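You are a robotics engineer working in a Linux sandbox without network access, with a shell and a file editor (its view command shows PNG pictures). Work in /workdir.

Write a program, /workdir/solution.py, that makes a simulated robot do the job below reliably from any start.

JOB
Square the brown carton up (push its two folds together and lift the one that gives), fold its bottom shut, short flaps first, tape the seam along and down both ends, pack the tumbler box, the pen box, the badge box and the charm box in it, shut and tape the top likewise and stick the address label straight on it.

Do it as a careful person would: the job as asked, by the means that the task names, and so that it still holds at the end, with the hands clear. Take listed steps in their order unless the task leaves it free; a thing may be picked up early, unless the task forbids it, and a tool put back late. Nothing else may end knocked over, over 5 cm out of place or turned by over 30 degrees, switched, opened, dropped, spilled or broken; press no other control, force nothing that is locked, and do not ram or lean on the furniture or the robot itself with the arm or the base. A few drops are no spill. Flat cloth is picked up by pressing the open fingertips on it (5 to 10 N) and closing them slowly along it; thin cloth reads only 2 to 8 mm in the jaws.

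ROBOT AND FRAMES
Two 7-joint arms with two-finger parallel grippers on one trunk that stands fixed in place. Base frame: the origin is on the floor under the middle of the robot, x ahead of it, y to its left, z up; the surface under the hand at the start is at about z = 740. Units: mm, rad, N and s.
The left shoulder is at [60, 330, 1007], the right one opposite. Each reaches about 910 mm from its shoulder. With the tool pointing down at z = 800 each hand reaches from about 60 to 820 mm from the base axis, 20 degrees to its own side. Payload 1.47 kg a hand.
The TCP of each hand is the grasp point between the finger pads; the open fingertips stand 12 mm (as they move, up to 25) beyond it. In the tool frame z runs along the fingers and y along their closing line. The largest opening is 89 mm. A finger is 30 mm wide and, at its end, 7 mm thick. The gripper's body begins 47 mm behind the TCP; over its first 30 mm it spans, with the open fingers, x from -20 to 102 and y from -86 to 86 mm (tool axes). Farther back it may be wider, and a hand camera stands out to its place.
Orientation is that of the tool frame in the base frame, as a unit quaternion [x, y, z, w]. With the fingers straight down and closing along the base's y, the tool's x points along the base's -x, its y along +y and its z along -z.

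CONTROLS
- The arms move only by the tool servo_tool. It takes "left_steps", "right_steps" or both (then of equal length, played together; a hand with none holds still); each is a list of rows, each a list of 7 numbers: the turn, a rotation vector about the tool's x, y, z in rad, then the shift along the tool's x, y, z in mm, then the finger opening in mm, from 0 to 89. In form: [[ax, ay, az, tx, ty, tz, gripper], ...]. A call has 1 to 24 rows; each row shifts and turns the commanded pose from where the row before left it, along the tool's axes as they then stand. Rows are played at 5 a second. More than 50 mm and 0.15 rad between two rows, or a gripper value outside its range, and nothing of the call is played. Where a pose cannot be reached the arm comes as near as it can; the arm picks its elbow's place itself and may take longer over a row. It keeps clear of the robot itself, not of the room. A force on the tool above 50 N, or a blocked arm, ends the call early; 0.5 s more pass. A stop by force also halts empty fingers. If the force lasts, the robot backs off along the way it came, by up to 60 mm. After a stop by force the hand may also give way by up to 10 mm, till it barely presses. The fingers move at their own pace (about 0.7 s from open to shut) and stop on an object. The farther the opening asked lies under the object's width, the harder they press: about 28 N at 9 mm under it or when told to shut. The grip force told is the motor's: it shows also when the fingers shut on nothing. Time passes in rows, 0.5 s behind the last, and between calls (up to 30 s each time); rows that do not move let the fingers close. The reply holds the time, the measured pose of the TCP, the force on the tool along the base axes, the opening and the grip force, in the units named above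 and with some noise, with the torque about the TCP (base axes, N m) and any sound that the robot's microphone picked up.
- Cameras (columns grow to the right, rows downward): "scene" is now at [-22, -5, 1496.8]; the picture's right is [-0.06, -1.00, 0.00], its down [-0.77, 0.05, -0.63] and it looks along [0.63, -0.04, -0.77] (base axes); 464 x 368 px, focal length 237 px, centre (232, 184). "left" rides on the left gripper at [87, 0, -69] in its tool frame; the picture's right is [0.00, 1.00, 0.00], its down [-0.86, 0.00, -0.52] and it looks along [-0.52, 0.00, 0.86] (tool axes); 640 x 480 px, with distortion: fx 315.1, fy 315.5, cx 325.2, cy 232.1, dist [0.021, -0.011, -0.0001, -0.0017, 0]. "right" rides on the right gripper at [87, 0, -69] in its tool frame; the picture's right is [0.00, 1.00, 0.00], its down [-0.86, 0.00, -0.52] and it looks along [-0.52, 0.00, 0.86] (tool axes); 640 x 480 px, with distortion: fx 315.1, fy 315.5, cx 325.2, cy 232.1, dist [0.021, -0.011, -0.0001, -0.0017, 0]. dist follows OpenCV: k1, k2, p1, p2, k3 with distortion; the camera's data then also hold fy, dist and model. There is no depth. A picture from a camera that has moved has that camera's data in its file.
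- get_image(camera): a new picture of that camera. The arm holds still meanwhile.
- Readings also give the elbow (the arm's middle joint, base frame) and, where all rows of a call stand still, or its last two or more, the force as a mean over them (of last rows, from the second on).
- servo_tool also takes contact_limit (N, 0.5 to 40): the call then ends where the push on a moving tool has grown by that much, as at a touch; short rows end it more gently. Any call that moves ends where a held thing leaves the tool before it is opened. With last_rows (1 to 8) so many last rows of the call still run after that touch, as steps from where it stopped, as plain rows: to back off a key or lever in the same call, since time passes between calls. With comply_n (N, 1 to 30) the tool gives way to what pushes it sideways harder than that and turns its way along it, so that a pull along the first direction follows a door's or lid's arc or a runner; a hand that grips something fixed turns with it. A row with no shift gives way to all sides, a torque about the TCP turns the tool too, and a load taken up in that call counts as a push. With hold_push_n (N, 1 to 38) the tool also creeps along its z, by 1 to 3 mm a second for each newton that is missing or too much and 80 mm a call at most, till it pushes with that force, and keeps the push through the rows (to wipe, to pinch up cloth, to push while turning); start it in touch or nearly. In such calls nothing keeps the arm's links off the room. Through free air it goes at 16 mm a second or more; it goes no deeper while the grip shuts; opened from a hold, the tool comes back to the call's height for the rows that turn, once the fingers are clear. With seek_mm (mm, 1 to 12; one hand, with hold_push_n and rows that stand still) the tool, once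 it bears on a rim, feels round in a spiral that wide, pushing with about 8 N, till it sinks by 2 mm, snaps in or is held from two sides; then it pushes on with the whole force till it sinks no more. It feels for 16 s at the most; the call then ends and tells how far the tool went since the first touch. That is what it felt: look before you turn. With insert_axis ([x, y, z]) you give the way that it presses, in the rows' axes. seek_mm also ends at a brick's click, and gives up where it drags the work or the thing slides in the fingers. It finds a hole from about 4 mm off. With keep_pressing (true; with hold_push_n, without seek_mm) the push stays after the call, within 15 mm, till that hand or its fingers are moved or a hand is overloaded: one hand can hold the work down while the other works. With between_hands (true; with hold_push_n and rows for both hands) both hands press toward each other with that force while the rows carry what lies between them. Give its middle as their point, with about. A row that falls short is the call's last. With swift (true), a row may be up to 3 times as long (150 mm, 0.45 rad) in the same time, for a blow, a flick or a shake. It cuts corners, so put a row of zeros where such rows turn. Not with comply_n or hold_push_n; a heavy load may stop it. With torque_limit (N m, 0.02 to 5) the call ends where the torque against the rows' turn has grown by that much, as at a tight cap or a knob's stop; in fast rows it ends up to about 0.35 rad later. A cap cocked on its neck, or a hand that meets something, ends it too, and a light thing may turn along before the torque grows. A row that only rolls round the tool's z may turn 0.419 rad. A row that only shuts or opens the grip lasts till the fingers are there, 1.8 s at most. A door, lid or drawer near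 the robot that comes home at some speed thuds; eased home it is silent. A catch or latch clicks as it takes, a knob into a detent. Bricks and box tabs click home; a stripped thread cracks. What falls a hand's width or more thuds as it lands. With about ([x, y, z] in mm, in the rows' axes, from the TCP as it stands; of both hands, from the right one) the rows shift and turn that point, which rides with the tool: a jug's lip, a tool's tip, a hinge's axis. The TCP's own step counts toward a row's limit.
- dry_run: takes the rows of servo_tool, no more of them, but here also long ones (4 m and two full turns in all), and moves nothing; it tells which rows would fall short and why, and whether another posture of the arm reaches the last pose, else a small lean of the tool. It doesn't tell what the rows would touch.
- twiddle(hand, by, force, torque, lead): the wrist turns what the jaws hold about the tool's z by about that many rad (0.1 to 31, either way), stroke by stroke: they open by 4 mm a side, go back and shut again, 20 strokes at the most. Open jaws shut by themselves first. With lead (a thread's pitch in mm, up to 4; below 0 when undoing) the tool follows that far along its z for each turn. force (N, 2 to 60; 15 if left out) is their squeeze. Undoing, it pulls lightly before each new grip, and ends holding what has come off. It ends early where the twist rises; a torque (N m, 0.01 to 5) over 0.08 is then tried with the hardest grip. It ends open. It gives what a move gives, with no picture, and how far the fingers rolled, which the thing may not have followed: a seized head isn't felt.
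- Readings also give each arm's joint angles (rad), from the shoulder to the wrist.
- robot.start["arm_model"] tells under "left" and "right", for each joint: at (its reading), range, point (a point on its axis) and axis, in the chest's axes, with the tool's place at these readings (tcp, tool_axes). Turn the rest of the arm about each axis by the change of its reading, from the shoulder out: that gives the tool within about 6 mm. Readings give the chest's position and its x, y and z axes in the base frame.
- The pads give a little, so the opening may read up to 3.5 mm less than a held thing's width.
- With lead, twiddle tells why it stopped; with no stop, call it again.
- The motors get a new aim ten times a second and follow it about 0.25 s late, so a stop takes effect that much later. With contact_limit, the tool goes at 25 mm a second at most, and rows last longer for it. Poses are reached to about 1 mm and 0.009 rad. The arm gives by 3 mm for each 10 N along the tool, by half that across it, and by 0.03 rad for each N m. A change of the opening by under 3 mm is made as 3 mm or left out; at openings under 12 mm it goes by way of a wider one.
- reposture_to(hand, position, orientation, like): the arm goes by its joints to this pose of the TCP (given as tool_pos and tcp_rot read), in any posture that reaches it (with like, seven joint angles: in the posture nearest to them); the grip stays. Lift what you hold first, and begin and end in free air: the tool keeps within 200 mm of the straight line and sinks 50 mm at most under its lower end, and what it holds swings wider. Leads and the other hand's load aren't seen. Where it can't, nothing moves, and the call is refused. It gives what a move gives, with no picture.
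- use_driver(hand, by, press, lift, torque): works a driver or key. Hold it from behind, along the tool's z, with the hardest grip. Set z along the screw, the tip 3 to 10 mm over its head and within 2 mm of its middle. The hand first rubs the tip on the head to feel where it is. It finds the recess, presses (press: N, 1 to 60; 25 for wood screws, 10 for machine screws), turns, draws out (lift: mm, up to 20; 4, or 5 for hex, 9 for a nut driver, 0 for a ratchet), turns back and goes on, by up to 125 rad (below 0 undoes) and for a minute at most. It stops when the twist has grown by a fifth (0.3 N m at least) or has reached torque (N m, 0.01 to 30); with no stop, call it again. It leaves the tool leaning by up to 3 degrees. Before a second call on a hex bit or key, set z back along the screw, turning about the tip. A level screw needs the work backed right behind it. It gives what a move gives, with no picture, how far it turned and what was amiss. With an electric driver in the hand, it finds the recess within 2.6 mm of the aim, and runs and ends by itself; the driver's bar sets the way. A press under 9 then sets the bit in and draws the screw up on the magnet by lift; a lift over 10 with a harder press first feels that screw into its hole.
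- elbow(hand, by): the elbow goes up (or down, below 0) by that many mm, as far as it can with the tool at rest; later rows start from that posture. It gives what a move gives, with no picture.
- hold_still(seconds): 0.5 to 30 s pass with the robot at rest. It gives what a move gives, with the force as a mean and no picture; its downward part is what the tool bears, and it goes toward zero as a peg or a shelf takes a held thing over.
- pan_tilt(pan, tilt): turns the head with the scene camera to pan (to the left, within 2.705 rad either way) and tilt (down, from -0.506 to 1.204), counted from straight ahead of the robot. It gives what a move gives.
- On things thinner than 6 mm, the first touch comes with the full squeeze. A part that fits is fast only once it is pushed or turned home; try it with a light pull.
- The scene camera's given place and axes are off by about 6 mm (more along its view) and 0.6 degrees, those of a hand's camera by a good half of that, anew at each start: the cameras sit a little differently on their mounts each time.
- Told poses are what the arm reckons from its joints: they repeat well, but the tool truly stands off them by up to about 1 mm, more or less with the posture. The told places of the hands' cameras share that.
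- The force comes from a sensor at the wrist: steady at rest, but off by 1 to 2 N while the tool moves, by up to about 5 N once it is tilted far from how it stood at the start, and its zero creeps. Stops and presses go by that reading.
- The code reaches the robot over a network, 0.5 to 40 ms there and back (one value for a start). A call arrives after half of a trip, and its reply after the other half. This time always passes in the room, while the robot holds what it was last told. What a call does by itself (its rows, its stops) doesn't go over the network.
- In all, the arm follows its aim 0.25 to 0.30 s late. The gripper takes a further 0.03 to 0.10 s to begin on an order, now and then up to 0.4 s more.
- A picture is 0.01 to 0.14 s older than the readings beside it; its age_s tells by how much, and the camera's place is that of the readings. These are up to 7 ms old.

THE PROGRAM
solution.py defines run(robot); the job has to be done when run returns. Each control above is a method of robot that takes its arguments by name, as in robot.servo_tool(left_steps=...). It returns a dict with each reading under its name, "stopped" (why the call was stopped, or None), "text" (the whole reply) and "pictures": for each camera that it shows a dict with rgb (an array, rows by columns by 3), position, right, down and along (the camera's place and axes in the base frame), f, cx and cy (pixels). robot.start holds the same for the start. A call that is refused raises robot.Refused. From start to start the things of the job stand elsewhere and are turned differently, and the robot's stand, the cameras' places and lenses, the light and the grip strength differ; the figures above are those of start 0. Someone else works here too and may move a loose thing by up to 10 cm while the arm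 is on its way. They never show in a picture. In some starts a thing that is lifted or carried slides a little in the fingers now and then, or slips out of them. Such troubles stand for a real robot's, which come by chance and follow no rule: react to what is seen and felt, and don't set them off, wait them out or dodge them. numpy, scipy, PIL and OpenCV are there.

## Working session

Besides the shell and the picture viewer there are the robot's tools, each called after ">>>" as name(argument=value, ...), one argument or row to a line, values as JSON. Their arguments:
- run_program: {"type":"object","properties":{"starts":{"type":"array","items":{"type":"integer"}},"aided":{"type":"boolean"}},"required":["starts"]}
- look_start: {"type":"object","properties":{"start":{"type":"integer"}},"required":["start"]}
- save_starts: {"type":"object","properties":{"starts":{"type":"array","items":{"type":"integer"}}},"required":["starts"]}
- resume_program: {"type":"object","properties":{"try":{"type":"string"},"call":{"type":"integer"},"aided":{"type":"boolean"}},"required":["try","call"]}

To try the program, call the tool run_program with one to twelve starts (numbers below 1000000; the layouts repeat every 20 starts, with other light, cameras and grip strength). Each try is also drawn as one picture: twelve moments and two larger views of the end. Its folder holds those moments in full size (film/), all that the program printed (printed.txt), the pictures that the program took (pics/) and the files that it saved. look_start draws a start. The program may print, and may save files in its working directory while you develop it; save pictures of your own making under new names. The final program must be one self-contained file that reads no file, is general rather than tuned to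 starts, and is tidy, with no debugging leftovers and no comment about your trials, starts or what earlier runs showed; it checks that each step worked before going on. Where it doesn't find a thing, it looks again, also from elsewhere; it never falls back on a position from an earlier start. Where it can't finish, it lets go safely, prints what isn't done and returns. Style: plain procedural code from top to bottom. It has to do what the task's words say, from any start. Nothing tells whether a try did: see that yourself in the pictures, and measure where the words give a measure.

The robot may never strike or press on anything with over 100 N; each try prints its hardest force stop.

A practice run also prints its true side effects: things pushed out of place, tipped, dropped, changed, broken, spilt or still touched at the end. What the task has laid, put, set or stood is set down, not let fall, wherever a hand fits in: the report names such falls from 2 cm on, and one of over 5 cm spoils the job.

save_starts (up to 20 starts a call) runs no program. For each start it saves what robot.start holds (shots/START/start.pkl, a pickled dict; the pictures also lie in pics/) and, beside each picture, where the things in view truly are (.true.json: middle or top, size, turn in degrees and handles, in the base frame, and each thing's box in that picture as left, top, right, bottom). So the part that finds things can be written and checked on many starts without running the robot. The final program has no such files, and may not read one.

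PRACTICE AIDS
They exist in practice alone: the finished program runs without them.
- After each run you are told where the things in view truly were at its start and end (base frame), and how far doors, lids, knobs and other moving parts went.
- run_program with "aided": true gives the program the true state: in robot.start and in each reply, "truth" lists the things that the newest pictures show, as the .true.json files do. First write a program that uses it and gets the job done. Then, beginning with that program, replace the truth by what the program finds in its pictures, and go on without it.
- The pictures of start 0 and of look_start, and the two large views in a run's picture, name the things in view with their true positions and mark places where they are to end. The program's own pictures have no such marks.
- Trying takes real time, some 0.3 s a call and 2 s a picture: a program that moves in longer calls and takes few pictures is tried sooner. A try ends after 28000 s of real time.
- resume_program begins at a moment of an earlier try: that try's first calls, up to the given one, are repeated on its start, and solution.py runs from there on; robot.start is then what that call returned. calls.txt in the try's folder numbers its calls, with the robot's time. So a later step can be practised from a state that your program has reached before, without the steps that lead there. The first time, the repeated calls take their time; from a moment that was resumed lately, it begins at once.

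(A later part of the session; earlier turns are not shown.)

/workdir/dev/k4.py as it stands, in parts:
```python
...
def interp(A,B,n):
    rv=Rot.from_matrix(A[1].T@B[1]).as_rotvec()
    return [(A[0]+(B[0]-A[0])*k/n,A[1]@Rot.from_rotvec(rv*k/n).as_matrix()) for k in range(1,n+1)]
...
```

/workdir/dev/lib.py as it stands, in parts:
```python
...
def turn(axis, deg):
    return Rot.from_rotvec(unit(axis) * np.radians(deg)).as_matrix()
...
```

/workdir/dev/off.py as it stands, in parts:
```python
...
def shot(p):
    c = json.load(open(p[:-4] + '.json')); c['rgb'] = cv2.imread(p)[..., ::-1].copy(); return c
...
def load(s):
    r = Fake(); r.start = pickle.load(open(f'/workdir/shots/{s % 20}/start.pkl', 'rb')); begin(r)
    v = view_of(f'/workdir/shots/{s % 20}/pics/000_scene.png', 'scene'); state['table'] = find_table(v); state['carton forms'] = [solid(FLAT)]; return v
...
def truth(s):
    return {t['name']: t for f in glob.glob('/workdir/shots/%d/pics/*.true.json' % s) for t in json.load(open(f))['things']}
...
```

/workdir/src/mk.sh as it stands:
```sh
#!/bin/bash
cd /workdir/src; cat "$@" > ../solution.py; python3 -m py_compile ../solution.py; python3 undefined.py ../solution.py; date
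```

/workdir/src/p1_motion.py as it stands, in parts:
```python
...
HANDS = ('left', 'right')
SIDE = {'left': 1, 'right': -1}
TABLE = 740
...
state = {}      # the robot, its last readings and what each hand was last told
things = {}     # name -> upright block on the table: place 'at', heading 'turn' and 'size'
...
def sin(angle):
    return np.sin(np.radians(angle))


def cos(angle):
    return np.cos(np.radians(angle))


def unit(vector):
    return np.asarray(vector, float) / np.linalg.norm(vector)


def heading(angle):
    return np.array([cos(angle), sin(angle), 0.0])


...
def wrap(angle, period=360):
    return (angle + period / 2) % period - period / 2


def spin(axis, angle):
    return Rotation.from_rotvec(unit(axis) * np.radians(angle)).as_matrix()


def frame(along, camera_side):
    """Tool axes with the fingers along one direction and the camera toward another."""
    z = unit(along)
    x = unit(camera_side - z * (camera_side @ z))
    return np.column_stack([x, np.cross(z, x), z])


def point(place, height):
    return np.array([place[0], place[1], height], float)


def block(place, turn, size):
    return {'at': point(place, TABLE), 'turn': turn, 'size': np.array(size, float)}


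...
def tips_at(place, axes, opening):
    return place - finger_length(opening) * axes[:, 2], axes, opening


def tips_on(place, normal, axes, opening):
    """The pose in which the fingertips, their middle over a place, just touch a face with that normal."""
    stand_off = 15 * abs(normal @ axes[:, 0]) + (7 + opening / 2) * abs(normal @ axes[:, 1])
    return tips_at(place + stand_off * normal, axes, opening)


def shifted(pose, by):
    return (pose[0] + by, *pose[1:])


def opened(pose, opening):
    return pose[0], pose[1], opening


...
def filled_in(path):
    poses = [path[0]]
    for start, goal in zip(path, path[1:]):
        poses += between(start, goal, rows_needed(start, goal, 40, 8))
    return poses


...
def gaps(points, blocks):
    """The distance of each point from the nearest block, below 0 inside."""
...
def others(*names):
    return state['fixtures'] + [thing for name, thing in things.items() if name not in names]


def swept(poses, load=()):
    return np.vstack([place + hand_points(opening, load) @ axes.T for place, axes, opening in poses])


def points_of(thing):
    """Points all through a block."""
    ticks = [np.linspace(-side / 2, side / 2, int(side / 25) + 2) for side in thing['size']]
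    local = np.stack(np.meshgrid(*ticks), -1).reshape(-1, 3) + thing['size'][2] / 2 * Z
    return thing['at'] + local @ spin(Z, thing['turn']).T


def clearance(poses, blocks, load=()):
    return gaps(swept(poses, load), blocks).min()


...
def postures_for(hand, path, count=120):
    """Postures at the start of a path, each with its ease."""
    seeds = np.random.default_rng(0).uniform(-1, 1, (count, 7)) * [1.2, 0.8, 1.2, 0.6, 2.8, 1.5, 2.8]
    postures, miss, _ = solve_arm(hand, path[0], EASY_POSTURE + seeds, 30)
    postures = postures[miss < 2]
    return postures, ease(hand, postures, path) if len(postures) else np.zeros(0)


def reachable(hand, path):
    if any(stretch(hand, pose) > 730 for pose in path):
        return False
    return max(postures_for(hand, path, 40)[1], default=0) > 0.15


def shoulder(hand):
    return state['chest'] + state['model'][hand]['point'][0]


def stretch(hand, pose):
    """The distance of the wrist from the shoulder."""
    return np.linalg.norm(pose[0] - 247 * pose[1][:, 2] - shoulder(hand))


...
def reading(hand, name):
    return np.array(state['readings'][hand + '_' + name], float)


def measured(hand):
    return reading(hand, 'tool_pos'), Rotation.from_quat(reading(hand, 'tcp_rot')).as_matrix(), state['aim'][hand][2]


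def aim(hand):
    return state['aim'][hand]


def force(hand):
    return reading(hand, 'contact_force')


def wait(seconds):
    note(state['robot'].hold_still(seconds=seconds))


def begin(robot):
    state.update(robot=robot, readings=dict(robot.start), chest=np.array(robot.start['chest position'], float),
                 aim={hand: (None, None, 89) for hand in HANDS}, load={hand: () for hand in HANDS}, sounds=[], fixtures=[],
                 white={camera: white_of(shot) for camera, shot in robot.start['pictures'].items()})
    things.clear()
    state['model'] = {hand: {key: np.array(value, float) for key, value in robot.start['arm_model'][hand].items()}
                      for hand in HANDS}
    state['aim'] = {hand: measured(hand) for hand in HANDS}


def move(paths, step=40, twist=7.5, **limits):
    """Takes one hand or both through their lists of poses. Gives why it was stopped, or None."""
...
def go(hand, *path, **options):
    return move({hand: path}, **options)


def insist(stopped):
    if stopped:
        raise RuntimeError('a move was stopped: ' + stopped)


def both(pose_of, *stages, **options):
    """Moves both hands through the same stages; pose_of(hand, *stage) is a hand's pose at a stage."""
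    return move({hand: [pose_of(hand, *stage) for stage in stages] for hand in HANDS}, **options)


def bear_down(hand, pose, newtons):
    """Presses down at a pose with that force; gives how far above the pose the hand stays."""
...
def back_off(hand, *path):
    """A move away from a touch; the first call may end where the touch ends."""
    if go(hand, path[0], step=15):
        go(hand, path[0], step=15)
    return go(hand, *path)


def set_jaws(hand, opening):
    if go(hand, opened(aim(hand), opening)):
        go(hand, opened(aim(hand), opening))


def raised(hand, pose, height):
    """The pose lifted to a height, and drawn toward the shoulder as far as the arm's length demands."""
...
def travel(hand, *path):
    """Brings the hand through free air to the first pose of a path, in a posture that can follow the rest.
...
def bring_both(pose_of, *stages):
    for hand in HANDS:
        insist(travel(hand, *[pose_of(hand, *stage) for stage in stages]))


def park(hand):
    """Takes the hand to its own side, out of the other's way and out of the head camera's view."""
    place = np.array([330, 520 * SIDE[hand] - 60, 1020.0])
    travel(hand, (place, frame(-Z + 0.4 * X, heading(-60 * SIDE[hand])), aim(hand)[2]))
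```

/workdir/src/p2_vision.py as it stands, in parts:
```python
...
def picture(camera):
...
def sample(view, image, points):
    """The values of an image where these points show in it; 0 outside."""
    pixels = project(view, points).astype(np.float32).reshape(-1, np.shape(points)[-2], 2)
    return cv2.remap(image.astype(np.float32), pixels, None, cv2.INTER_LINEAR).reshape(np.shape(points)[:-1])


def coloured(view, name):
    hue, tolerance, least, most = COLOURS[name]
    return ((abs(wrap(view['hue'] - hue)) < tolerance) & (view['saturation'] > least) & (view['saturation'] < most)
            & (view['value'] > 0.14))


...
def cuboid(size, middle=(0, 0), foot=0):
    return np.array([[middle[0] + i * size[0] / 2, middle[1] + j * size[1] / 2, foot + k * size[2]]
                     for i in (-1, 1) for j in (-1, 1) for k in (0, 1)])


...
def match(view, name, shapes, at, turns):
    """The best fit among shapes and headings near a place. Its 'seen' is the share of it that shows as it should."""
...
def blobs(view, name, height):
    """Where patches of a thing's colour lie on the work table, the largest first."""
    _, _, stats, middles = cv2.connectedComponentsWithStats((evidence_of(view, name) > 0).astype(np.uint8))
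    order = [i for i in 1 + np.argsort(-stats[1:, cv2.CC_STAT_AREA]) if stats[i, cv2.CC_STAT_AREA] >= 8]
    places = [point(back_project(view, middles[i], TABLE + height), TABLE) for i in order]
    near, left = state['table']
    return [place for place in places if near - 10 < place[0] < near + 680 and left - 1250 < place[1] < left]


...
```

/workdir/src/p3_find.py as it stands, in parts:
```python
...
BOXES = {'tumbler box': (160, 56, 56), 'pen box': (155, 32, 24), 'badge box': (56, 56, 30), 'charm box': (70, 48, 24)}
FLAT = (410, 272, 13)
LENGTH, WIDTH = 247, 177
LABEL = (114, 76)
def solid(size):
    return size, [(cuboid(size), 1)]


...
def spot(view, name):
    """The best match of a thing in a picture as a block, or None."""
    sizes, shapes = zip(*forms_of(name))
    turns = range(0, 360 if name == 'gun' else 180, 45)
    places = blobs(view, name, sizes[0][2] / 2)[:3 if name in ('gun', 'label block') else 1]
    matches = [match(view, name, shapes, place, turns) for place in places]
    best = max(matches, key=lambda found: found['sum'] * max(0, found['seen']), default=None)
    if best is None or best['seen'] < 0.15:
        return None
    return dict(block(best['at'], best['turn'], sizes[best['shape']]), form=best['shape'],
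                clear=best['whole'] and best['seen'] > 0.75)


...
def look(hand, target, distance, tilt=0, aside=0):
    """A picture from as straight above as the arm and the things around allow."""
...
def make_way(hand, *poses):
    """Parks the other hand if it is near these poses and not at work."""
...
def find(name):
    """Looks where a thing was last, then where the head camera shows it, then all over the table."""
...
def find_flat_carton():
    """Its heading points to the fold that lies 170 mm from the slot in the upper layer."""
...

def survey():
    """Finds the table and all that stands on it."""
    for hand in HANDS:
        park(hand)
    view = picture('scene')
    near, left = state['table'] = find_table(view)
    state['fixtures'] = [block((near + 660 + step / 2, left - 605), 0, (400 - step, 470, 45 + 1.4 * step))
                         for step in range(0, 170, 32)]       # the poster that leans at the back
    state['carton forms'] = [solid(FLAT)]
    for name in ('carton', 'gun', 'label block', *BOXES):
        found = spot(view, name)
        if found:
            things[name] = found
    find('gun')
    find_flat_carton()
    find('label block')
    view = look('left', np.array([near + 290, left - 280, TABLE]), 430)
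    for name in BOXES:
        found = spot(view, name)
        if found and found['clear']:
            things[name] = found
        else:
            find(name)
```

```bash
cd /workdir/src; python3 - <<'E'
s=open('p1_motion.py').read()
s=s.replace('''sounds=[], fixtures=[],
                 white=''','''sounds=[], fixtures=[],
                 camera_error={hand: np.zeros(3) for hand in HANDS},
                 white=''')
open('p1_motion.py','w').write(s)
s=open('p2_vision.py').read()
s=s.replace('''    return {'place': np.array(shot['position'], float), 'hue\'''','''    error = measured(camera)[1] @ state['camera_error'][camera] if camera in HANDS else 0
    return {'place': np.array(shot['position'], float) - error, 'hue\'''')
s=s.replace('''    near, left = state['table']
    return [place for place in places if near - 10 < place[0] < near + 680 and left - 1250 < place[1] < left]
''','''    return [place for place in places if on_table(place)]


def on_table(place, margin=0):
    near, left = state['table']
    return near + margin < place[0] < near + 680 - margin and left - 1250 + margin < place[1] < left - margin
''')
open('p2_vision.py','w').write(s)
s=open('p3_find.py').read()
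s=s.replace('''    best = max(matches, key=lambda found: found['sum'] * max(0, found['seen']), default=None)
    if best is None or best['seen'] < 0.15:
        return None
''','''    matches = [found for found in matches if found['seen'] > 0.15 and on_table(found['at'])]
    if not matches:
        return None
    best = max(matches, key=lambda found: found['sum'] * found['seen'])
''')
s=s.replace("best['seen'] > 0.75","best['seen'] > 0.7")
s=s.replace('''def survey():''','''def true_up_camera():
    """Two looks at the carton from opposite sides tell how far the right camera sits off its given place."""
    carton, places = things['carton'], []
    for aside in (90, -90):
        found = spot(look('right', carton['at'] + carton['size'][2] * Z, 300, 0, aside), 'carton')
        places += [found['at']] if found and found['clear'] else []
    if len(places) == 2 and np.linalg.norm(places[1] - places[0]) < 25:
        state['camera_error']['right'] += measured('right')[1].T @ (places[1] - places[0]) / 2
        carton['at'] = np.mean(places, axis=0)


def survey():''')
open('p3_find.py','w').write(s)
E
cat > p4_boxes.py <<'E'


# ---------------------------------------------------------------- carrying boxes

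def grip_on(box, grasp, wider=0):
    """A grasp is the camera's side from the box's heading, the lean and the shift toward that side."""
    side, lean, shift = grasp
    toward = heading(box['turn'] + side)
    axes = frame(-Z * cos(lean) - toward * sin(lean), toward)
    width = box['size'][int(side % 180 == 0)]
    tips = box['at'] + shift * toward + (max(4, box['size'][2] - 32) + 15 * abs(sin(lean))) * Z
    return opened(tips_at(tips, axes, width), min(89, width + wider))


def over(pose, height=110):
    return shifted(pose, -height * pose[1][:, 2])


def grasps_of(box):
    for side in (0, 180, 90, 270):
        length, width = box['size'][:2] if side % 180 == 0 else box['size'][1::-1]
        if width < 75:
            for shift in (0, -30, 30, -55, 55) if length > 100 else (0,):
                for lean in (0, -15, 15, -30, -42):
                    yield side, lean, shift


def grip_room(hand, name, box, grasp):
    """The clearance of a grasp from all other things, or 0 if it is beyond the arm."""
    pose = grip_on(box, grasp, 22)
    if not 300 < max(stretch(hand, pose), stretch(hand, over(pose))) < 690:
        return 0
    return clearance([over(pose, height) for height in (0, 25, 50, 80, 110)], others(name))


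def grip_path(box, grasp):
    return [over(grip_on(box, grasp, 22)), grip_on(box, grasp, 22)]


def packing_grasps(name, box):
    """In the carton the camera has to point inward, and the hand has to lean away from the end wall."""
    lean, shift = {'tumbler box': (0, 0), 'pen box': (0, -35)}.get(name, (15, 0))
    sides = (0, 180, 90, 270) if box['size'][0] == box['size'][1] else (0, 180)
    grasps = [(side, lean, shift) for side in sides if grip_room('right', name, box, (side, lean, shift)) > 7]
    return sorted(grasps, key=lambda grasp: abs(wrap(box['turn'] + grasp[0] + 15)))


def plan_move(name):
    """A hand, a grasp and a free place outside the room for the work, within the right hand's reach if possible."""
    box, (near, left) = things[name], state['table']
    options = [(grip_room(hand, name, box, grasp), hand, grasp) for hand in HANDS for grasp in grasps_of(box)]
    options = sorted((option for option in options if option[0] > 3),
                     key=lambda option: abs(option[2][1]) / 10 + abs(option[2][2]) / 20 - min(option[0], 15))
    goals = [block((x, y), turn, box['size']) for x in np.arange(near + 60, near + 430, 30)
             for y in np.arange(-150, left - 60, 30) for turn in range(0, 180, 30)]
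    goals.sort(key=lambda goal: abs(np.linalg.norm((goal['at'] - shoulder('right'))[:2]) - 560))
    fallback = None
    for goal in goals:
        body = points_of(goal)
        if (body[:, 0].min() < near + 20 or body[:, 1].max() > left - 20 or gaps(body, others(name)).min() < 25
                or gaps(state['work room'], [goal]).min() < 20):
            continue
        handy = packing_grasps(name, goal)
        for _, hand, grasp in options[:12] if handy or not fallback else []:
            if (grip_room(hand, name, goal, grasp) > 10 and reachable(hand, grip_path(box, grasp))
                    and reachable(hand, grip_path(goal, grasp))):
                fallback = hand, grasp, goal
                if handy:
                    return fallback
                break
    if not fallback:
        raise RuntimeError('the %s cannot be reached or has no free place' % name)
    return fallback


def seize(hand, name, grasp, onward):
    """Takes a box after a last look at it. False if it was not there or did not stay in the jaws."""
    box = things[name]
    make_way(hand, grip_on(box, grasp), *onward)
    insist(travel(hand, *grip_path(box, grasp)))
    found = spot(picture(hand), name)
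    if not found or found['form'] != box['form'] or np.linalg.norm(found['at'] - box['at']) > 15:
        return False
    period = 90 if box['size'][0] == box['size'][1] else 180
    if found['clear']:
        box.update(at=found['at'], turn=box['turn'] + wrap(found['turn'] - box['turn'], period))
    grip, width = grip_on(box, grasp, 22), grip_on(box, grasp)[2]
    if not (go(hand, over(grip), over(grip, 25 + box['size'][2] / 2), step=25) or go(hand, grip, contact_limit=8)):
        set_jaws(hand, width - 9)
        grip = opened(grip, width - 9)
        if holds(hand, width) and not go(hand, over(grip, 20), step=7) and not go(hand, over(grip)) and holds(hand, width):
            state['load'][hand] = (points_of(things.pop(name)) - grip[0]) @ grip[1]
            return True
    set_jaws(hand, min(89, width + 22))
    back_off(hand, over(aim(hand)))
    return False


def holds(hand, width):
    return abs(reading(hand, 'width') + 1 - width) < 5 and reading(hand, 'finger_force') > 8


def set_down(hand, pose, opening):
    """Lowers what the hand holds till it stands, and lets go. Gives how far above the pose that was."""
    if not go(hand, shifted(pose, 12 * Z), contact_limit=5):
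        go(hand, shifted(pose, -6 * Z), step=1.5, contact_limit=4)
    height = measured(hand)[0][2] - pose[0][2]
    set_jaws(hand, opening)
    state['load'][hand] = ()
    return height


def carry(name, hand, grasp, goal, entry):
    """Carries a box to a place, which it comes down to from the height entry. False if it was lost on the way."""
    width = grip_on(goal, grasp)[2]
    place = grip_on(goal, grasp, -9)
    above = shifted(place, (entry - goal['at'][2]) * Z)
    if not seize(hand, name, grasp, [above]):
        return False
    arrived = not travel(hand, above, place) and holds(hand, width)
    if arrived:
        set_down(hand, place, min(89, width + 9))
        back_off(hand, opened(shifted(above, 40 * Z), aim(hand)[2]))
    elif holds(hand, width):
        raise RuntimeError('the way of the %s was blocked' % name)
    state['load'][hand] = ()
    things[name] = dict(goal, form=0)
    return arrived


def move_aside(name):
    hand, grasp, goal = plan_move(name)
    carry(name, hand, grasp, goal, TABLE + 70)
    find(name)


def clear_work_room(points):
    """Moves the boxes that stand in the room which the next steps need."""
    state['work room'] = points[points[:, 2] < TABLE + 90]
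    for _ in range(10):
        in_the_way = [name for name in BOXES if name in things and gaps(state['work room'], [things[name]]).min() < 8]
        if not in_the_way:
            return
        move_aside(in_the_way[0])
    raise RuntimeError('the boxes could not be moved out of the way')


# ---------------------------------------------------------------- packing

def in_carton(along, across, height):
    """A point from the carton's middle: along its seam, across it away from the robot, and at a height."""
    carton = things['carton']
    return point(carton['at'] + along * heading(carton['turn']) + across * heading(carton['turn'] - 90), height)


def push_to_near_wall():
    """Slides the tumbler box from the middle of the carton to its near wall, which makes room for the others."""
    along, across = heading(things['carton']['turn']), heading(things['carton']['turn'] - 90)
    path = [tips_at(in_carton(15, place, height), frame(-Z * cos(tilt) + across * sin(tilt), -along), 0)
            for place, height, tilt in ((52, 960, 20), (52, 810, 20), (52, 785, 20), (42, 782, 14), (34, 778, 6),
                                        (26, 772, 0), (15, 770, -5), (0, 770, -8), (-17, 770, -8), (-8, 775, -4), (0, 980, 0))]
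    insist(travel('right', *path))
    if not go('right', path[1], step=15) and not go('right', path[2], contact_limit=6):
        go('right', *path[3:-2], step=5, contact_limit=10)
        back_off('right', path[-2])
    back_off('right', shifted(aim('right'), (1005 - aim('right')[0][2]) * Z))


def inside(name):
    """Whether a box shows within the carton's walls, seen from above."""
    view = look('right', in_carton(0, 0, TABLE + 187), 260)
    floor = np.array([[in_carton(along, across, TABLE + 40) for along in range(-120, 121, 4)] for across in range(-84, 85, 4)])
    return 16 * sample(view, coloured(view, name), floor).sum() > 500


def pack(name, along, across, height):
    for _ in range(8):
        box = things[name]
        if box['size'][2] > 60:
            raise RuntimeError('the %s stands on end' % name)
        grasp = next((grasp for grasp in packing_grasps(name, box) if reachable('right', grip_path(box, grasp))), None)
        if grasp is None:
            move_aside(name)
            continue
        goal = dict(box, at=in_carton(along, across, height), turn=things['carton']['turn'] - 180 - grasp[0])
        carry(name, 'right', grasp, goal, TABLE + 220)
        if inside(name):
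            return things.pop(name)
        things[name] = box
        find(name)
    raise RuntimeError('the %s could not be packed' % name)


def pack_boxes():
    floor = TABLE + 7
    state['work room'] = points_of(dict(things['carton'], size=things['carton']['size'] + 20))
    pack('tumbler box', 15, -4, floor)
    push_to_near_wall()
    pack('pen box', -32, 14, floor)
    badge = pack('badge box', 82, 14, floor)
    pack('charm box', 72, 14, floor + badge['size'][2])
E
cat > p5_carton.py <<'E'


# ---------------------------------------------------------------- squaring the carton up

WORK_TURN = 120
INVERTED, UPRIGHT = TABLE + 188.5, TABLE + 105.5       # the shut upper face, standing on the top flaps and on the bottom


def fixed_things():
    return others('carton', *BOXES)


def erecting_pose(carton, hand, angle, squeeze, sink=0):
    """The left fingertips push the fold that stays down; the right ones lift the other fold, then pull its corner over."""
    along = heading(carton['turn'])
    lean = np.clip(angle - 25, 0, 48) if hand == 'left' else np.clip((angle - 20) * 0.6, 0, 38)
    axes = frame(-Z * cos(lean) - along * sin(lean), heading(carton['turn'] - 90))
    inward = -SIDE[hand] * (along * cos(lean) - Z * sin(lean))
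    fold = 208 - 170 * (1 - cos(min(angle, 90)))
    if hand == 'left':
        height = 2.4 + 14 * sin(lean)
        bulge = (3.5 - max(0, height - 3.5) * cos(angle)) / sin(angle) if angle > 25 else 0
        return carton['at'] + (fold - squeeze + bulge) * along + height * Z - 7 * inward - 25 * axes[:, 2], axes, 0
    corner = (fold - 240 - 170 * cos(angle) - 3.5 * sin(angle) + squeeze) * along + (5 + 170 * sin(angle) - sink) * Z
    return carton['at'] + corner - 12 * inward - 15.5 * axes[:, 2], axes, 0


def erecting_path(carton, hand):
    path = [erecting_pose(carton, hand, angle, 0) for angle in (2, 30, 60, 90) + (110, 130) * (hand == 'right')]
    first = erecting_pose(carton, hand, 2, -10)
    return [shifted(first, 50 * Z), first] + path


def squeeze_pose(hand, place, turn, roll, pitch, half):
    """The open fingertips bear on an end wall, half from the place; roll is about the line between the hands."""
    outward = SIDE[hand] * heading(turn)
    up = spin(heading(turn), roll) @ Z
    axes = frame(-outward * cos(pitch) - up * sin(pitch), up)
    return place + half * outward - 22.5 * axes[:, 2] + 12 * np.sign(pitch) * (up - axes[:, 0]), axes, 45


def air_place():
    return point(state['work place'] + [-35, 10, 0], TABLE + 215)


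def standing_stages(place, turn):
    """A quarter turn that stands the lying tube on its top flaps at the work place."""
    goal = point(state['work place'] + 21.5 * heading(WORK_TURN - 90), TABLE + 136)
    return ([(point(place, TABLE + height), turn, -30, 25) for height in (110, 190)]
            + [(air_place(), 100, roll, 25) for roll in (-30, 0, 30, 60)]
            + [(goal + height * Z, WORK_TURN, 60, 25) for height in (60, 0)])


def flipping_stages(place, turn):
    """A half turn from the top flaps onto the taped bottom."""
    goal = point(state['work place'], TABLE + 73)
    return ([(point(place, TABLE + height), turn, 180, -35) for height in (116, 166)]
            + [(air_place(), 100, roll, np.interp(roll, [0, 40, 140, 180], [35, 20, -20, -35])) for roll in range(180, -1, -10)]
            + [(goal + height * Z, WORK_TURN, 0, 35) for height in (80, 0)])


def room_at_work_place():
    """Points that the carton and the hands take up low over the table at the work place."""
    place = state['work place']
    flip = flipping_stages(place, WORK_TURN)
    ends = [flip[0], flip[-1], standing_stages(place, WORK_TURN)[-1]]
    hands = swept([squeeze_pose(hand, *stage, half) for hand in HANDS for stage in ends for half in (115, 160)])
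    return np.vstack([hands, points_of(block(place, WORK_TURN, (LENGTH + 20, WIDTH + 20, 187))),
                      points_of(block(air_place(), 100, (LENGTH, 160, 30))) + 35 * Z])


def choose_work_place():
    costs = {}
    for x in range(470, 571, 10):
        for y in range(-260, -149, 10):
            state['work place'] = point((x, y), TABLE)
            room = gaps(room_at_work_place(), fixed_things()).min()
            costs[x, y] = np.hypot(x - 505, y + 230) + 10 * max(0, 25 - room, state['table'][0] + 135 - x)
    state['work place'] = point(min(costs, key=costs.get), TABLE)


def tube_of(carton):
    return carton['at'] - 85 * heading(carton['turn'])


def room_for_erecting(carton):
    grips = [squeeze_pose(hand, *standing_stages(tube_of(carton), carton['turn'])[0], half) for hand in HANDS for half in (115, 160)]
    return swept(filled_in(erecting_path(carton, 'left')) + filled_in(erecting_path(carton, 'right')) + grips)


def can_erect(carton):
    stages = standing_stages(tube_of(carton), carton['turn'])
    return (gaps(room_for_erecting(carton), fixed_things()).min() > 3
            and all(on_table(erecting_pose(carton, hand, 2, 0)[0], 20) and reachable(hand, erecting_path(carton, hand))
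                    and reachable(hand, [squeeze_pose(hand, *stage, 115) for stage in stages]) for hand in HANDS))


def dragging_paths(way):
    """For each hand, the poses of fingertips that press on the flat carton all the way, as far apart as can be."""
    choices = {hand: [] for hand in HANDS}
    for hand in HANDS:
        for local in [np.array([a, b, 8]) for a in range(-180, 181, 60) for b in range(-110, 111, 55)]:
            places = [stage['at'] + spin(Z, stage['turn']) @ local for stage in way]
            side = unit(point(np.mean(places, axis=0) - shoulder(hand), 0))
            path = [tips_on(place, Z, frame(-Z + 0.45 * side, side), 0) for place in places]
            if (all(on_table(place, 25) and stretch(hand, pose) < 670 for place, pose in zip(places, path))
                    and clearance(path, fixed_things()) > 15):
                choices[hand].append(path)
    pairs = [(min(a[0][1] - b[0][1] for a, b in zip(left, right)), left, right) for left in choices['left'] for right in choices['right']]
    pairs = [pair for pair in pairs if pair[0] > 150]
    best = max(pairs, key=lambda pair: np.linalg.norm(pair[1][0][0] - pair[2][0][0]), default=None)
    return best and dict(zip(HANDS, best[1:]))


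def plan_drag(carton):
    """The shortest slide and turn to a place where the carton can be squared up, else a part of that turn."""
    near = state['table'][0]
    turns = sorted({carton['turn'] + np.clip(wrap(turn - carton['turn']), -70, 70) for turn in range(70, 121, 10)})
    goals = [block((x, y), turn, FLAT) for x in np.arange(near + 130, near + 280, 20) for y in range(-360, -139, 20) for turn in turns]
    goals.sort(key=lambda goal: np.linalg.norm(goal['at'] - carton['at']) + 2 * abs(goal['turn'] - carton['turn']))
    room = min(15, gaps(points_of(carton), fixed_things()).min() - 1)
    for goal in goals:
        way = [block(carton['at'] + share * (goal['at'] - carton['at']), carton['turn'] + share * (goal['turn'] - carton['turn']), FLAT)
               for share in np.linspace(0, 1, 9)]
        if gaps(np.vstack([points_of(stage) for stage in way]), fixed_things()).min() < room:
            continue
        paths = dragging_paths(way)
        if paths and (abs(goal['turn'] - 95) > 30 or all(can_erect(dict(goal, turn=goal['turn'] + more)) for more in (8, -8))):
            return way, paths
    raise RuntimeError('the flat carton cannot be brought within reach of both hands')


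def line_up_carton():
    """Clears the room for the work, and drags the flat carton round if it lies badly for the two hands."""
    for _ in range(6):
        carton = things['carton']
        if can_erect(carton):
            clear_work_room(np.vstack([room_at_work_place(), room_for_erecting(carton), points_of(carton)]))
            return
        way, paths = plan_drag(carton)
        clear_work_room(np.vstack([room_at_work_place(), room_for_erecting(way[-1]), *map(points_of, way)]))
        for hand in HANDS:
            insist(travel(hand, shifted(paths[hand][0], 30 * Z), *paths[hand]))
        for hand in HANDS:
            bear_down(hand, paths[hand][0], 13)
        move({hand: [shifted(pose, aim(hand)[0] - paths[hand][0][0]) for pose in paths[hand]] for hand in HANDS}, step=10)
        for hand in HANDS:
            back_off(hand, shifted(aim(hand), 100 * Z))
        find_flat_carton()
    raise RuntimeError('the flat carton could not be lined up')


def lying_form(angle):
    """The tube on its long wall, with its short walls raised by that angle."""
    shift = -170 * cos(angle) * X
    bottom = cuboid((LENGTH, 272, 0)) - shift / 2
    return (LENGTH + abs(shift[0]), 272, WIDTH), [(np.vstack([bottom, bottom + shift + WIDTH * sin(angle) * Z]), 1)]


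def raise_fold(carton):
    """Pushes the two folds together and lifts the right one; False if it did not come up."""
    def pose_of(hand, *stage):
        return erecting_pose(carton, hand, *stage)
    for hand in HANDS:
        insist(travel(hand, *erecting_path(carton, hand)))
    stopped = (both(pose_of, (2, -10), contact_limit=10)
               or both(pose_of, (2, 8), (2.5, 16), (3.5, 16), (5, 15), (7, 13), (10, 10), (14, 7), (20, 5), step=4))
    if not stopped and force('right') @ heading(carton['turn']) < -2.5:
        return not both(pose_of, *[(angle, 4 if angle < 70 else 3) for angle in range(30, 91, 10)], step=12)
    for hand in HANDS:
        back_off(hand, shifted(aim(hand), 20 * SIDE[hand] * heading(carton['turn'])), shifted(aim(hand), 120 * Z))
    return False


def square_up():
    for _ in range(4):
        line_up_carton()
        carton = things['carton']
        find_flat_carton()
        if np.linalg.norm(things['carton']['at'] - carton['at']) < 15:
            carton = things['carton']
            if raise_fold(carton):
                break
            find_flat_carton()
    else:
        raise RuntimeError('the carton did not open')
    along = heading(carton['turn'])
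    things['carton'] = block(tube_of(carton), carton['turn'], (LENGTH, 272, WIDTH))
    go('right', erecting_pose(carton, 'right', 90, 3, 3))
    back_off('left', shifted(aim('left'), 10 * along + 25 * Z), shifted(aim('left'), 110 * along + 200 * Z))
    go('right', *[erecting_pose(carton, 'right', angle, 1, 3) for angle in (100, 110, 120, 129)], step=10)
    wait(15)       # the creases take a set while they are bent past square
    go('right', *[erecting_pose(carton, 'right', angle, -2, -2) for angle in range(120, 69, -10)], step=12)
    back_off('right', shifted(aim('right'), 60 * Z - 50 * along))
    angles = (90, 80, 100, 68, 50, 10)
    state['carton forms'] = [lying_form(angle) for angle in angles]
    find('carton')
    things['carton']['turn'] = 90 + wrap(things['carton']['turn'] - 90, 180)
    if angles[things['carton']['form']] < 60:
        raise RuntimeError('the carton did not stay square')


def turn_carton(stages, forms):
    """Squeezes the carton between both hands, carries it through the stages and sets it down."""
    def pose_of(hand, stage, half=115, height=0):
        return shifted(squeeze_pose(hand, *stage, half), height * Z)
    bring_both(pose_of, (stages[0], 160, 15), *[(stage,) for stage in stages], (stages[-1], 160, 15))
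    insist(both(pose_of, (stages[0], 140)) or both(pose_of, (stages[0],), step=4))
    state['carton held'] = min(SIDE[hand] * force(hand) @ heading(stages[0][1]) for hand in HANDS) > 7
    if not state['carton held']:
        raise RuntimeError('the hands found no hold on the carton')
    insist(both(pose_of, *[(stage,) for stage in stages[1:-1]], (stages[-1], 115, 18), step=20, twist=5))
    both(pose_of, (stages[-1], 115, -4), step=2, contact_limit=4)
    release_carton()
    state['carton forms'] = forms
    things['carton'] = block(state['work place'], WORK_TURN, forms[0][0])
    find_carton()


def release_carton():
    line = unit(point(aim('left')[0] - aim('right')[0], 0))
    for distance, step in ((14, 3), (35, 20)):
        move({hand: [shifted(aim(hand), distance * SIDE[hand] * line)] for hand in HANDS}, step=step)
    state['carton held'] = False


def find_carton():
    find('carton')
    things['carton']['turn'] = WORK_TURN + wrap(things['carton']['turn'] - WORK_TURN, 180)


def stand_carton():
    size = (LENGTH, WIDTH, 271)
    open_tube = size, [(cuboid(size), 1), (cuboid((LENGTH - 7, WIDTH - 7, 0)), 0)]
    turn_carton(standing_stages(things['carton']['at'], things['carton']['turn']), [open_tube])
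    true_up_camera()


def flip_carton():
    turn_carton(flipping_stages(things['carton']['at'], things['carton']['turn']), [solid((LENGTH, WIDTH, 188))])


# ---------------------------------------------------------------- folding the flaps

def pitched(outward, pitch):
    """Tool axes for a hand that comes from outward, pointing down by pitch, with its camera up."""
    return frame(-outward * cos(pitch) - Z * sin(pitch), Z * cos(pitch) - outward * sin(pitch))


def fold_short_flaps(top):
    """Both hands bend the short flaps past level and hold them there, so that they stay low."""
    def pose_of(hand, angle, gap=0):
        outward = SIDE[hand] * heading(things['carton']['turn'])
        along, normal = Z * cos(angle) - outward * sin(angle), outward * cos(angle) + Z * sin(angle)
        place = in_carton(121.7 * SIDE[hand], 0, top - 5.5) + 55 * along + (1.75 + gap) * normal
        return tips_on(place, normal, pitched(outward, np.interp(angle, [0, 90, 135], [30, 50, 62])), 50)
    bring_both(pose_of, (0, 40), (0,), (45,), (90,), (110,))
    stopped = both(pose_of, (0, 5)) or both(pose_of, *[(angle,) for angle in range(10, 91, 10)], step=12)
    down = not stopped and all(force(hand)[2] < 14 for hand in HANDS)
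    if down:
        both(pose_of, (100,), (110,), step=5, contact_limit=8)
        wait(12)
    both(pose_of, *[(angle, 3) for angle in range(100, 49, -10)], step=12)
    both(pose_of, (40, 100))
    if not down:
        raise RuntimeError('the short flaps would not go down')


def edge_pose(hand, top, angle, lift=0):
    """The fingertips bear on the free edge of a long flap: the left ones on the near flap, the right ones on the far one."""
    along, across = heading(things['carton']['turn']), heading(things['carton']['turn'] - 90)
    place, lean = (90, -0.5) if hand == 'left' else (-40, 0.2)
    depth = np.interp(angle, [0, 3, 8, 20, 30, 45, 60, 90], [2.5, 5, 7, 7, 5, 3.2, 2.5, 2])
    edge = in_carton(place, -SIDE[hand] * (86.7 - 85 * sin(angle) + 1.75 * cos(angle)), top - 1.8 + 85 * cos(angle) + 1.75 * sin(angle))
    return tips_on(edge + (lift - depth) * Z, Z, frame(-Z + lean * along, across), 0)


def fold_long_flaps(top):
    """While the right hand keeps the short flaps down, the left folds the near flap; then the right folds the far one."""
    angles = (0, 3, 8, 14, 20, 30, 45, 60, 75, 90)
    paths = {hand: [edge_pose(hand, top, 0, 15)] + [edge_pose(hand, top, angle) for angle in angles] for hand in HANDS}
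    keep_down = [(in_carton(0, 35, top + height), frame(-Z, heading(things['carton']['turn'] - 90)), 89) for height in (125, 50, 1.5)]
    insist(travel('right', *keep_down, keep_down[0], *paths['right']))
    insist(travel('left', *paths['left']))
    insist(go('right', keep_down[1]) or go('right', keep_down[2], step=8))
    for hand in HANDS:
        insist(go(hand, *paths[hand], step=6))
        if force(hand)[2] > 15:
            raise RuntimeError('a long flap would not go down')
        if hand == 'left':
            back_off('right', keep_down[0], edge_pose('right', top, 0, 25))
        wait(5)
        back_off(hand, *[edge_pose(hand, top, angle, 6) for angle in (80, 65, 50, 40)], edge_pose(hand, top, 40, 70))


def fold_flaps(top):
    fold_short_flaps(top)
    fold_long_flaps(top)
    height = top - TABLE
    flaps = [np.vstack([cuboid((240, 0, 0), (0, 87 * side), height), cuboid((240, 0, 0), (0, 20 * side), height + 52)]) for side in (-1, 1)]
    state['carton forms'] = [((LENGTH, WIDTH, height + 60), [(part, 1) for part in [cuboid((LENGTH, WIDTH, height - 2))] + flaps])]
    find_carton()
E
cat > p6_tape.py <<'E'


# ---------------------------------------------------------------- taping

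GUN_TILT = 42       # between the fingers and the normal of the gun's side
ROLLER = 11         # its radius
PUSH = 9            # on the roller


def gun_pose(roller, ahead, up):
    """The hand on the gun's handle, from the roller's place, the way that the gun points, and the side of its roll."""
    side = np.cross(ahead, up)
    return roller - 187 * ahead + 33.5 * up + side, frame(ahead * sin(GUN_TILT) - side * cos(GUN_TILT), ahead), 0


def resting_gun_pose():
    gun = things['gun']
    ahead, up = heading(gun['turn']), heading(gun['turn'] + 90)
    return gun_pose(gun['at'] + 141.5 * ahead - 50.5 * up + 31.5 * Z, ahead, up)


def taping_pose(along, height, angle):
    """The roller at a place over the seam, with the gun at an angle to the seam."""
    seam = heading(things['carton']['turn'])
    ahead, up = -seam * cos(angle) - Z * sin(angle), Z * cos(angle) - seam * sin(angle)
    return gun_pose(in_carton(along, 0, height) + state['gun slack'] * ahead, ahead, up)


def taping_stages(top):
    """The roller's way up the first end, along the seam and down the other end: place, height, gun angle, face's slope."""
    half = LENGTH / 2
    stages = ([(-half, top - depth, 84, 180) for depth in (55, 45, 30, 15)] + [(-half, top, 84, slope) for slope in (180, 150, 120, 90)]
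              + [(along, top, np.interp(along, [0, 105], [84, 45]), 90) for along in range(-105, 106, 21)]
              + [(half, top, 45, slope) for slope in (90, 60, 30, 0)] + [(half, top - depth, 45, 0) for depth in (15, 30, 45, 55)])
    return [(along + ROLLER * cos(slope), height + ROLLER * sin(slope), angle, slope) for along, height, angle, slope in stages]


def take_gun(onward):
    """Grips the gun by its handle and lifts it; gives the pose in which it lay."""
    for _ in range(4):
        find('gun')
        rest = resting_gun_pose()
        ready = opened(over(rest), 56)
        insist(travel('right', ready, rest, shifted(rest, 230 * Z), *onward))
        found = spot(picture('right'), 'gun')
        if not found or np.linalg.norm(found['at'] - things['gun']['at']) > 20:
            continue
        if not (go('right', opened(over(rest, 40), 56), step=25) or go('right', opened(rest, 56), contact_limit=8)):
            set_jaws('right', 0)
            if holds('right', 23) and not go('right', shifted(rest, 30 * Z), step=8) and holds('right', 23):
                state['gun rest'] = rest, things.pop('gun')
                state['load']['right'] = (points_of(state['gun rest'][1]) - rest[0]) @ rest[1]
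                return
        set_jaws('right', 56)
        back_off('right', ready)
    raise RuntimeError('the tape gun could not be picked up')


def put_gun_back():
    rest, gun = state.pop('gun rest')
    if holds('right', 23) and not travel('right', shifted(rest, 230 * Z), rest):
        go('right', shifted(rest, 40 * Z), step=25)
    set_down('right', rest, 56)
    things['gun'] = gun
    back_off('right', over(aim('right')))


def bridge_flaps(top):
    """The left fingertips press both long flaps shut, one on each side of the seam."""
    seam = heading(things['carton']['turn'])
    path = [tips_on(in_carton(70, 0, top + height), Z, pitched(seam, pitch), 76)
            for height, pitch in ((85, 60), (0, 60), (-5, 48), (-8, 35))]
    insist(travel('left', *path))
    insist(go('left', *path[1:], step=7, twist=4))
    if bear_down('left', shifted(path[-1], 8 * Z), 17) > 7:
        raise RuntimeError('the flaps do not lie flat')


def hold_beside_seam(top):
    """The left fingertips leave the seam to the gun and hold the carton down by its far flap."""
    pose = tips_on(in_carton(75, 66, top), Z, pitched(heading(things['carton']['turn'] - 40), 35), 0)
    back_off('left', shifted(aim('left'), 35 * Z))
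    insist(go('left', opened(shifted(pose, 35 * Z), 76), shifted(pose, 25 * Z)))
    bear_down('left', pose, 22)


def roll(stages, tare, extra):
    """Rolls through the stages, pressing on the carton; extra is the depth beyond what the arm's give explains."""
    seam = heading(things['carton']['turn'])
    state['sounds'].clear()
    for along, height, angle, slope in stages:
        normal, up = seam * cos(slope) + Z * sin(slope), Z * cos(angle) - seam * sin(angle)
        give = 0.6 * normal + 1.1 * (normal @ up) * up       # mm per N
        for _ in range(4):
            insist(go('right', shifted(taping_pose(along, height, angle), -PUSH * give - extra * normal), step=6, twist=3))
            missing = PUSH - (force('right') - tare) @ normal
            extra = np.clip(extra + 0.7 * missing * (give @ normal), -10, 12)
            if missing < 1.5:
                break
    if not any('rip' in sound for sound in state['sounds']):
        raise RuntimeError('no tape came off the gun')
    return extra


def run_tape(top):
    stages = taping_stages(top)
    along, height, angle, _ = stages[0]
    insist(travel('right', taping_pose(-90, top + 45, angle), taping_pose(along - 30, top + 45, angle), *[taping_pose(*stage[:3]) for stage in stages]))
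    wait(0.5)
    tare = force('right')
    for lower in np.arange(22, -4, -1.5):       # a light touch tells how far the roller stands from the grip
        insist(go('right', taping_pose(-90, top + lower, angle)))
        felt = force('right')[2] - tare[2]
        if felt > 1.5:
            break
    state['gun slack'] = ROLLER - lower - 0.6 * felt
    insist(go('right', taping_pose(-90, top + 40, angle), taping_pose(along - 30, top + 40, angle), taping_pose(along - 30, height, angle),
              taping_pose(along - 8, height, angle), step=25))
    halfway = next(index for index, stage in enumerate(stages) if stage[0] > 0)
    roll(stages[:5], tare, 0)
    extra = roll(stages[5:halfway], tare, 0)
    hold_beside_seam(top)
    roll(stages[halfway:-5], tare, extra)
    roll(stages[-5:], tare, 0)
    along, height, angle, _ = stages[-1]
    back_off('right', taping_pose(along + 15, height, angle), taping_pose(along + 70, height + 10, angle),
             taping_pose(along + 70, top + 70, angle), taping_pose(0, top + 80, 70))


def tape_seam(top):
    state['gun slack'] = 0
    make_way('left', (in_carton(0, 0, top),))
    bridge_flaps(top)
    things['carton']['size'][2] = top - TABLE
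    take_gun([taping_pose(-160, top + 45, 84)] + [taping_pose(*stage[:3]) for stage in taping_stages(top)])
    run_tape(top)
    put_gun_back()
    back_off('left', shifted(aim('left'), 100 * Z))
    state['carton forms'] = [solid((LENGTH, WIDTH, top - TABLE))]
    find_carton()
E
cat > p7_label.py <<'E'


# ---------------------------------------------------------------- the label

def pinch_pose(tips, pointing, pitch, camera_side, opening):
    """The jaws one above the other, with the fingers pointing that way and down by pitch."""
    axes = frame(heading(pointing) * cos(pitch) - Z * sin(pitch), heading(pointing + 90 * camera_side))
    return tips - 25 * axes[:, 2], axes, opening


def laying_pose(camera_side, height, pitch, back=0, opening=0):
    return pinch_pose(in_carton(42 + back, 41, UPRIGHT + height), things['carton']['turn'] - 180, pitch, camera_side, opening)


def take_label():
    """Pinches the end of the label that stands out over its block; gives the side on which the camera then is."""
    for _ in range(4):
        find('label block')
        stand = things['label block']
        pointing = wrap(stand['turn'], 180)
        end = stand['at'] + 90 * Z - 42 * heading(pointing)
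        paths = {side: [pinch_pose(end - back * heading(pointing), pointing, 0, side, 24) for back in (50, 0)] for side in (-1, 1)}
        sides = [side for side in paths if clearance(paths[side], others('label block')) > 10 and reachable('left', paths[side])]
        if not sides:
            break
        ready, pinch = paths[sides[0]]
        insist(travel('left', ready, pinch))
        if go('left', pinch, step=10, contact_limit=6):
            back_off('left', ready)
            continue
        set_jaws('left', 0)
        go('left', opened(shifted(pinch, 50 * Z), 0), step=5)
        state['load']['left'] = np.array([[x, y, 125] for x in (-38, 38) for y in (-50, 50)])
        return sides[0]
    raise RuntimeError('the label could not be taken')


def label_on_carton():
    """Where the label lies on the carton, seen from above, or None."""
    view = look('right', in_carton(0, 0, UPRIGHT), 280)
    found = match(view, 'label', [[(cuboid((*LABEL, 0), foot=UPRIGHT - TABLE), 1)]], in_carton(0, 41, TABLE), [things['carton']['turn']])
    return found


def stick_label():
    side = take_label()
    make_way('left', laying_pose(side, 100, 38))
    insist(travel('left', laying_pose(side, 100, 38), laying_pose(side, 16, 38), laying_pose(side, 16, 42, 50)))
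    insist(go('left', laying_pose(side, 16, 38), step=8))
    go('left', laying_pose(side, 17, 42, 0, 10))
    go('left', laying_pose(side, 17, 42, 50, 10), step=5)
    state['load']['left'] = ()
    back_off('left', shifted(aim('left'), 80 * Z))
    seam = heading(things['carton']['turn'])
    for along in (0, -24, -46, 24, 46):
        pose = tips_on(in_carton(along, 41, UPRIGHT), Z, pitched(seam, 65), 42)
        insist(travel('left', shifted(pose, 12 * Z), pose))
        bear_down('left', shifted(pose, -3 * Z), 8)
        back_off('left', shifted(pose, 12 * Z))
    label_on_carton()
E
cat > p8_run.py <<'E'


# ---------------------------------------------------------------- the job

def let_go():
    """Sets down whatever is still held and takes both hands away."""
    if state.get('carton held'):
        move({hand: [shifted(aim(hand), (TABLE + 60 - aim(hand)[0][2]) * Z)] for hand in HANDS}, contact_limit=5)
        release_carton()
    if 'gun rest' in state:
        back_off('right', shifted(aim('right'), 60 * Z))
        put_gun_back()
    for hand in HANDS:
        if len(state['load'][hand]):
            set_down(hand, shifted(aim(hand), (TABLE + 20 - aim(hand)[0][2]) * Z), min(89, reading(hand, 'width') + 12))
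        back_off(hand, raised(hand, aim(hand), 1020))
        park(hand)


def run(robot):
    begin(robot)
    steps = [('finding the things', survey), ('choosing a place to work', choose_work_place),
             ('squaring the carton up', square_up), ('standing it on its top flaps', stand_carton),
             ('folding the bottom', fold_flaps, INVERTED), ('taping the bottom', tape_seam, INVERTED),
             ('turning the carton over', flip_carton), ('packing the boxes', pack_boxes),
             ('folding the top', fold_flaps, UPRIGHT), ('taping the top', tape_seam, UPRIGHT),
             ('sticking the label on', stick_label)]
    try:
        while steps:
            steps[0][1](*steps[0][2:])
            steps.pop(0)
        print('The carton is packed, taped and labelled.')
    except (RuntimeError, robot.Refused) as trouble:
        print('Stopped: %s. Not done: %s.' % (trouble, ', '.join(step[0] for step in steps)))
    try:
        let_go()
    except (RuntimeError, robot.Refused) as trouble:
        print('The hands could not be parked: %s.' % trouble)
E
./mk.sh p[1-8]_*.py; wc ../solution.py
cd ../dev; cat > world.py <<'E'
exec(open('off.py').read())
def world(s):
    v = load(s); T = truth(s); near, left = state['table']
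    for h in HANDS: state['readings'][h + '_tool_pos'] = [330, 520 * SIDE[h] - 60, 1020]
    state['fixtures'] = [block((near + 660 + step / 2, left - 605), 0, (400 - step, 470, 45 + 1.4 * step)) for step in range(0, 170, 32)]
    for n in BOXES: things[n] = dict(block(T[n]['centre'], T[n]['yaw'], BOXES[n]), form=0)
    c = T.get('brown carton'); things['carton'] = block(np.array(c['centre']) + 85 * heading(c['yaw']), c['yaw'] + 180, FLAT) if c else spot(v, 'carton')
    if not c: things['carton']['turn'] = 90 + wrap(things['carton']['turn'] - 90, 180)
    c = T.get('address label') or T['label block']; things['label block'] = block(c['centre'], c['yaw'] + 90, (117, 104, 92))
    things['gun'] = block((678, -653), -4, (310, 126, 60)) if s == 3 else spot(v, 'gun')
    if s == 9: things['gun'] = block((570, -680), 0, (310, 126, 60))
E
cat > w1.py <<'E'
exec(open('world.py').read())
def best(hand, path): return max(postures_for(hand, path, 100)[1], default=-9)
for s in map(int, sys.argv[1:]):
    world(s); t0 = time.time(); choose_work_place(); c = things['carton']; g = things['gun']
    st = standing_stages(tube_of(c), c['turn']); fl = flipping_stages(state['work place'], 120)
    print(s, 'gun', g['at'][:2].round(), round(g['turn']), 'wp', state['work place'][:2], 'room %.0f %.0f' % (gaps(room_at_work_place(), fixed_things()).min(), gaps(room_for_erecting(c), fixed_things()).min()),
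      'erect', *['%.2f' % best(h, erecting_path(c, h)) for h in HANDS], 'stand', *['%.2f' % best(h, [squeeze_pose(h, *x, 115) for x in st]) for h in HANDS],
      'flip', *['%.2f' % best(h, [squeeze_pose(h, *x, 115) for x in fl]) for h in HANDS], end=' gun ')
    things['carton'] = block(state['work place'], 120, (247, 177, 188)); state['gun slack'] = 0
    for GUN_TILT in (30, 42):
        for top in (INVERTED, UPRIGHT):
            rest = resting_gun_pose()
            print('%.2f' % best('right', [over(rest), rest, shifted(rest, 230 * Z), taping_pose(-160, top + 45, 84)] + [taping_pose(*x[:3]) for x in taping_stages(top)]), end=' ')
    print('%.0fs' % (time.time() - t0), flush=True)
E
export OMP_NUM_THREADS=1; python3 w1.py 0 1 2 3 4 5 6 7 8 9 > ../tmp/o1 2>&1 & python3 w1.py 10 11 12 13 14 15 16 17 18 19 > ../tmp/o2 2>&1; wait; cat ../tmp/o1 ../tmp/o2
```

```text
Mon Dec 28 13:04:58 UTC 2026
 1436  8291 65650 ../solution.py
0 gun [ 466. -575.] 12 wp [ 470. -260.] room 13 2 erect 0.50 0.50 stand 0.46 -4.45 flip 0.46 0.50 gun 0.35 0.36 0.40 0.30 3s
1 gun [ 620. -541.] 14 wp [ 500. -190.] room 26 -31 erect 0.50 0.50 stand 0.50 -9.00 flip 0.50 0.50 gun 0.48 0.50 0.36 0.31 2s
2 gun [ 545. -504.] -3 wp [ 470. -260.] room 10 -30 erect 0.50 0.50 stand 0.46 -4.44 flip 0.46 0.50 gun 0.35 0.36 0.43 0.31 2s
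3 gun [ 678. -653.] -4 wp [ 500. -230.] room 34 -87 erect -3.18 -9.00 stand -9.00 -9.00 flip 0.50 0.50 gun 0.49 0.50 0.47 0.38 2s
4 gun [ 562. -637.] 13 wp [ 490. -230.] room 28 -1 erect 0.50 0.50 stand 0.49 -5.57 flip 0.50 0.50 gun 0.45 0.48 0.37 0.24 2s
5 gun [ 482. -451.] 35 wp [ 480. -200.] room 3 19 erect 0.50 0.27 stand 0.41 -4.10 flip 0.50 0.50 gun 0.47 0.50 0.38 0.24 2s
6 gun [ 602. -497.] -12 wp [ 530. -220.] room 21 21 erect 0.50 0.50 stand 0.45 -9.30 flip 0.50 0.50 gun 0.42 0.41 0.29 0.29 2s
7 gun [ 589. -593.] 8 wp [ 500. -230.] room 34 17 erect 0.50 0.50 stand 0.50 -6.26 flip 0.50 0.50 gun 0.47 0.50 0.34 0.27 2s
8 gun [ 529. -493.] 13 wp [ 500. -220.] room 21 17 erect 0.50 0.50 stand 0.50 -6.06 flip 0.50 0.50 gun 0.49 0.50 0.38 0.25 2s
9 gun [ 570. -680.] 0 wp [ 480. -250.] room -6 18 erect 0.50 0.50 stand 0.48 -4.83 flip 0.50 0.50 gun 0.40 0.42 0.37 0.29 2s
10 gun [ 571. -495.] 22 wp [ 500. -230.] room 20 -1 erect 0.50 0.50 stand 0.46 -6.29 flip 0.50 0.50 gun 0.48 0.50 0.41 0.28 3s
11 gun [ 431. -592.] 370 wp [ 470. -250.] room -4 16 erect 0.50 0.50 stand 0.50 -4.00 flip 0.48 0.50 gun 0.38 0.38 0.38 0.28 2s
12 gun [ 587. -643.] 6 wp [ 470. -260.] room 6 16 erect 0.50 0.50 stand 0.50 -4.42 flip 0.46 0.50 gun 0.36 0.36 0.41 0.34 2s
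13 gun [ 570. -653.] 4 wp [ 480. -240.] room -6 27 erect 0.50 0.50 stand 0.50 -4.95 flip 0.50 0.50 gun 0.42 0.44 0.36 0.32 2s
14 gun [ 639. -568.] 11 wp [ 540. -210.] room 30 -3 erect 0.50 0.50 stand 0.50 -9.00 flip 0.50 0.50 gun 0.50 0.50 0.46 0.45 2s
15 gun [ 456. -513.] 12 wp [ 480. -230.] room 20 -1 erect 0.50 0.50 stand 0.40 -4.24 flip 0.50 0.50 gun 0.39 0.39 0.36 0.25 2s
16 gun [ 596. -611.] 21 wp [ 500. -230.] room 26 -1 erect 0.50 0.50 stand 0.46 -6.27 flip 0.50 0.50 gun 0.47 0.50 0.35 0.27 2s
17 gun [ 507. -659.] -11 wp [ 470. -260.] room 11 27 erect 0.50 0.50 stand 0.49 -4.41 flip 0.46 0.50 gun 0.34 0.36 0.39 0.24 2s
18 gun [ 682. -504.] 31 wp [ 530. -230.] room 21 -5 erect 0.50 0.50 stand 0.50 -9.00 flip 0.50 0.50 gun 0.50 0.50 0.47 0.39 2s
19 gun [ 708. -627.] 36 wp [ 530. -230.] room 56 22 erect 0.50 0.50 stand 0.50 -9.39 flip 0.50 0.50 gun -0.02 -0.15 0.00 0.00 2s
```

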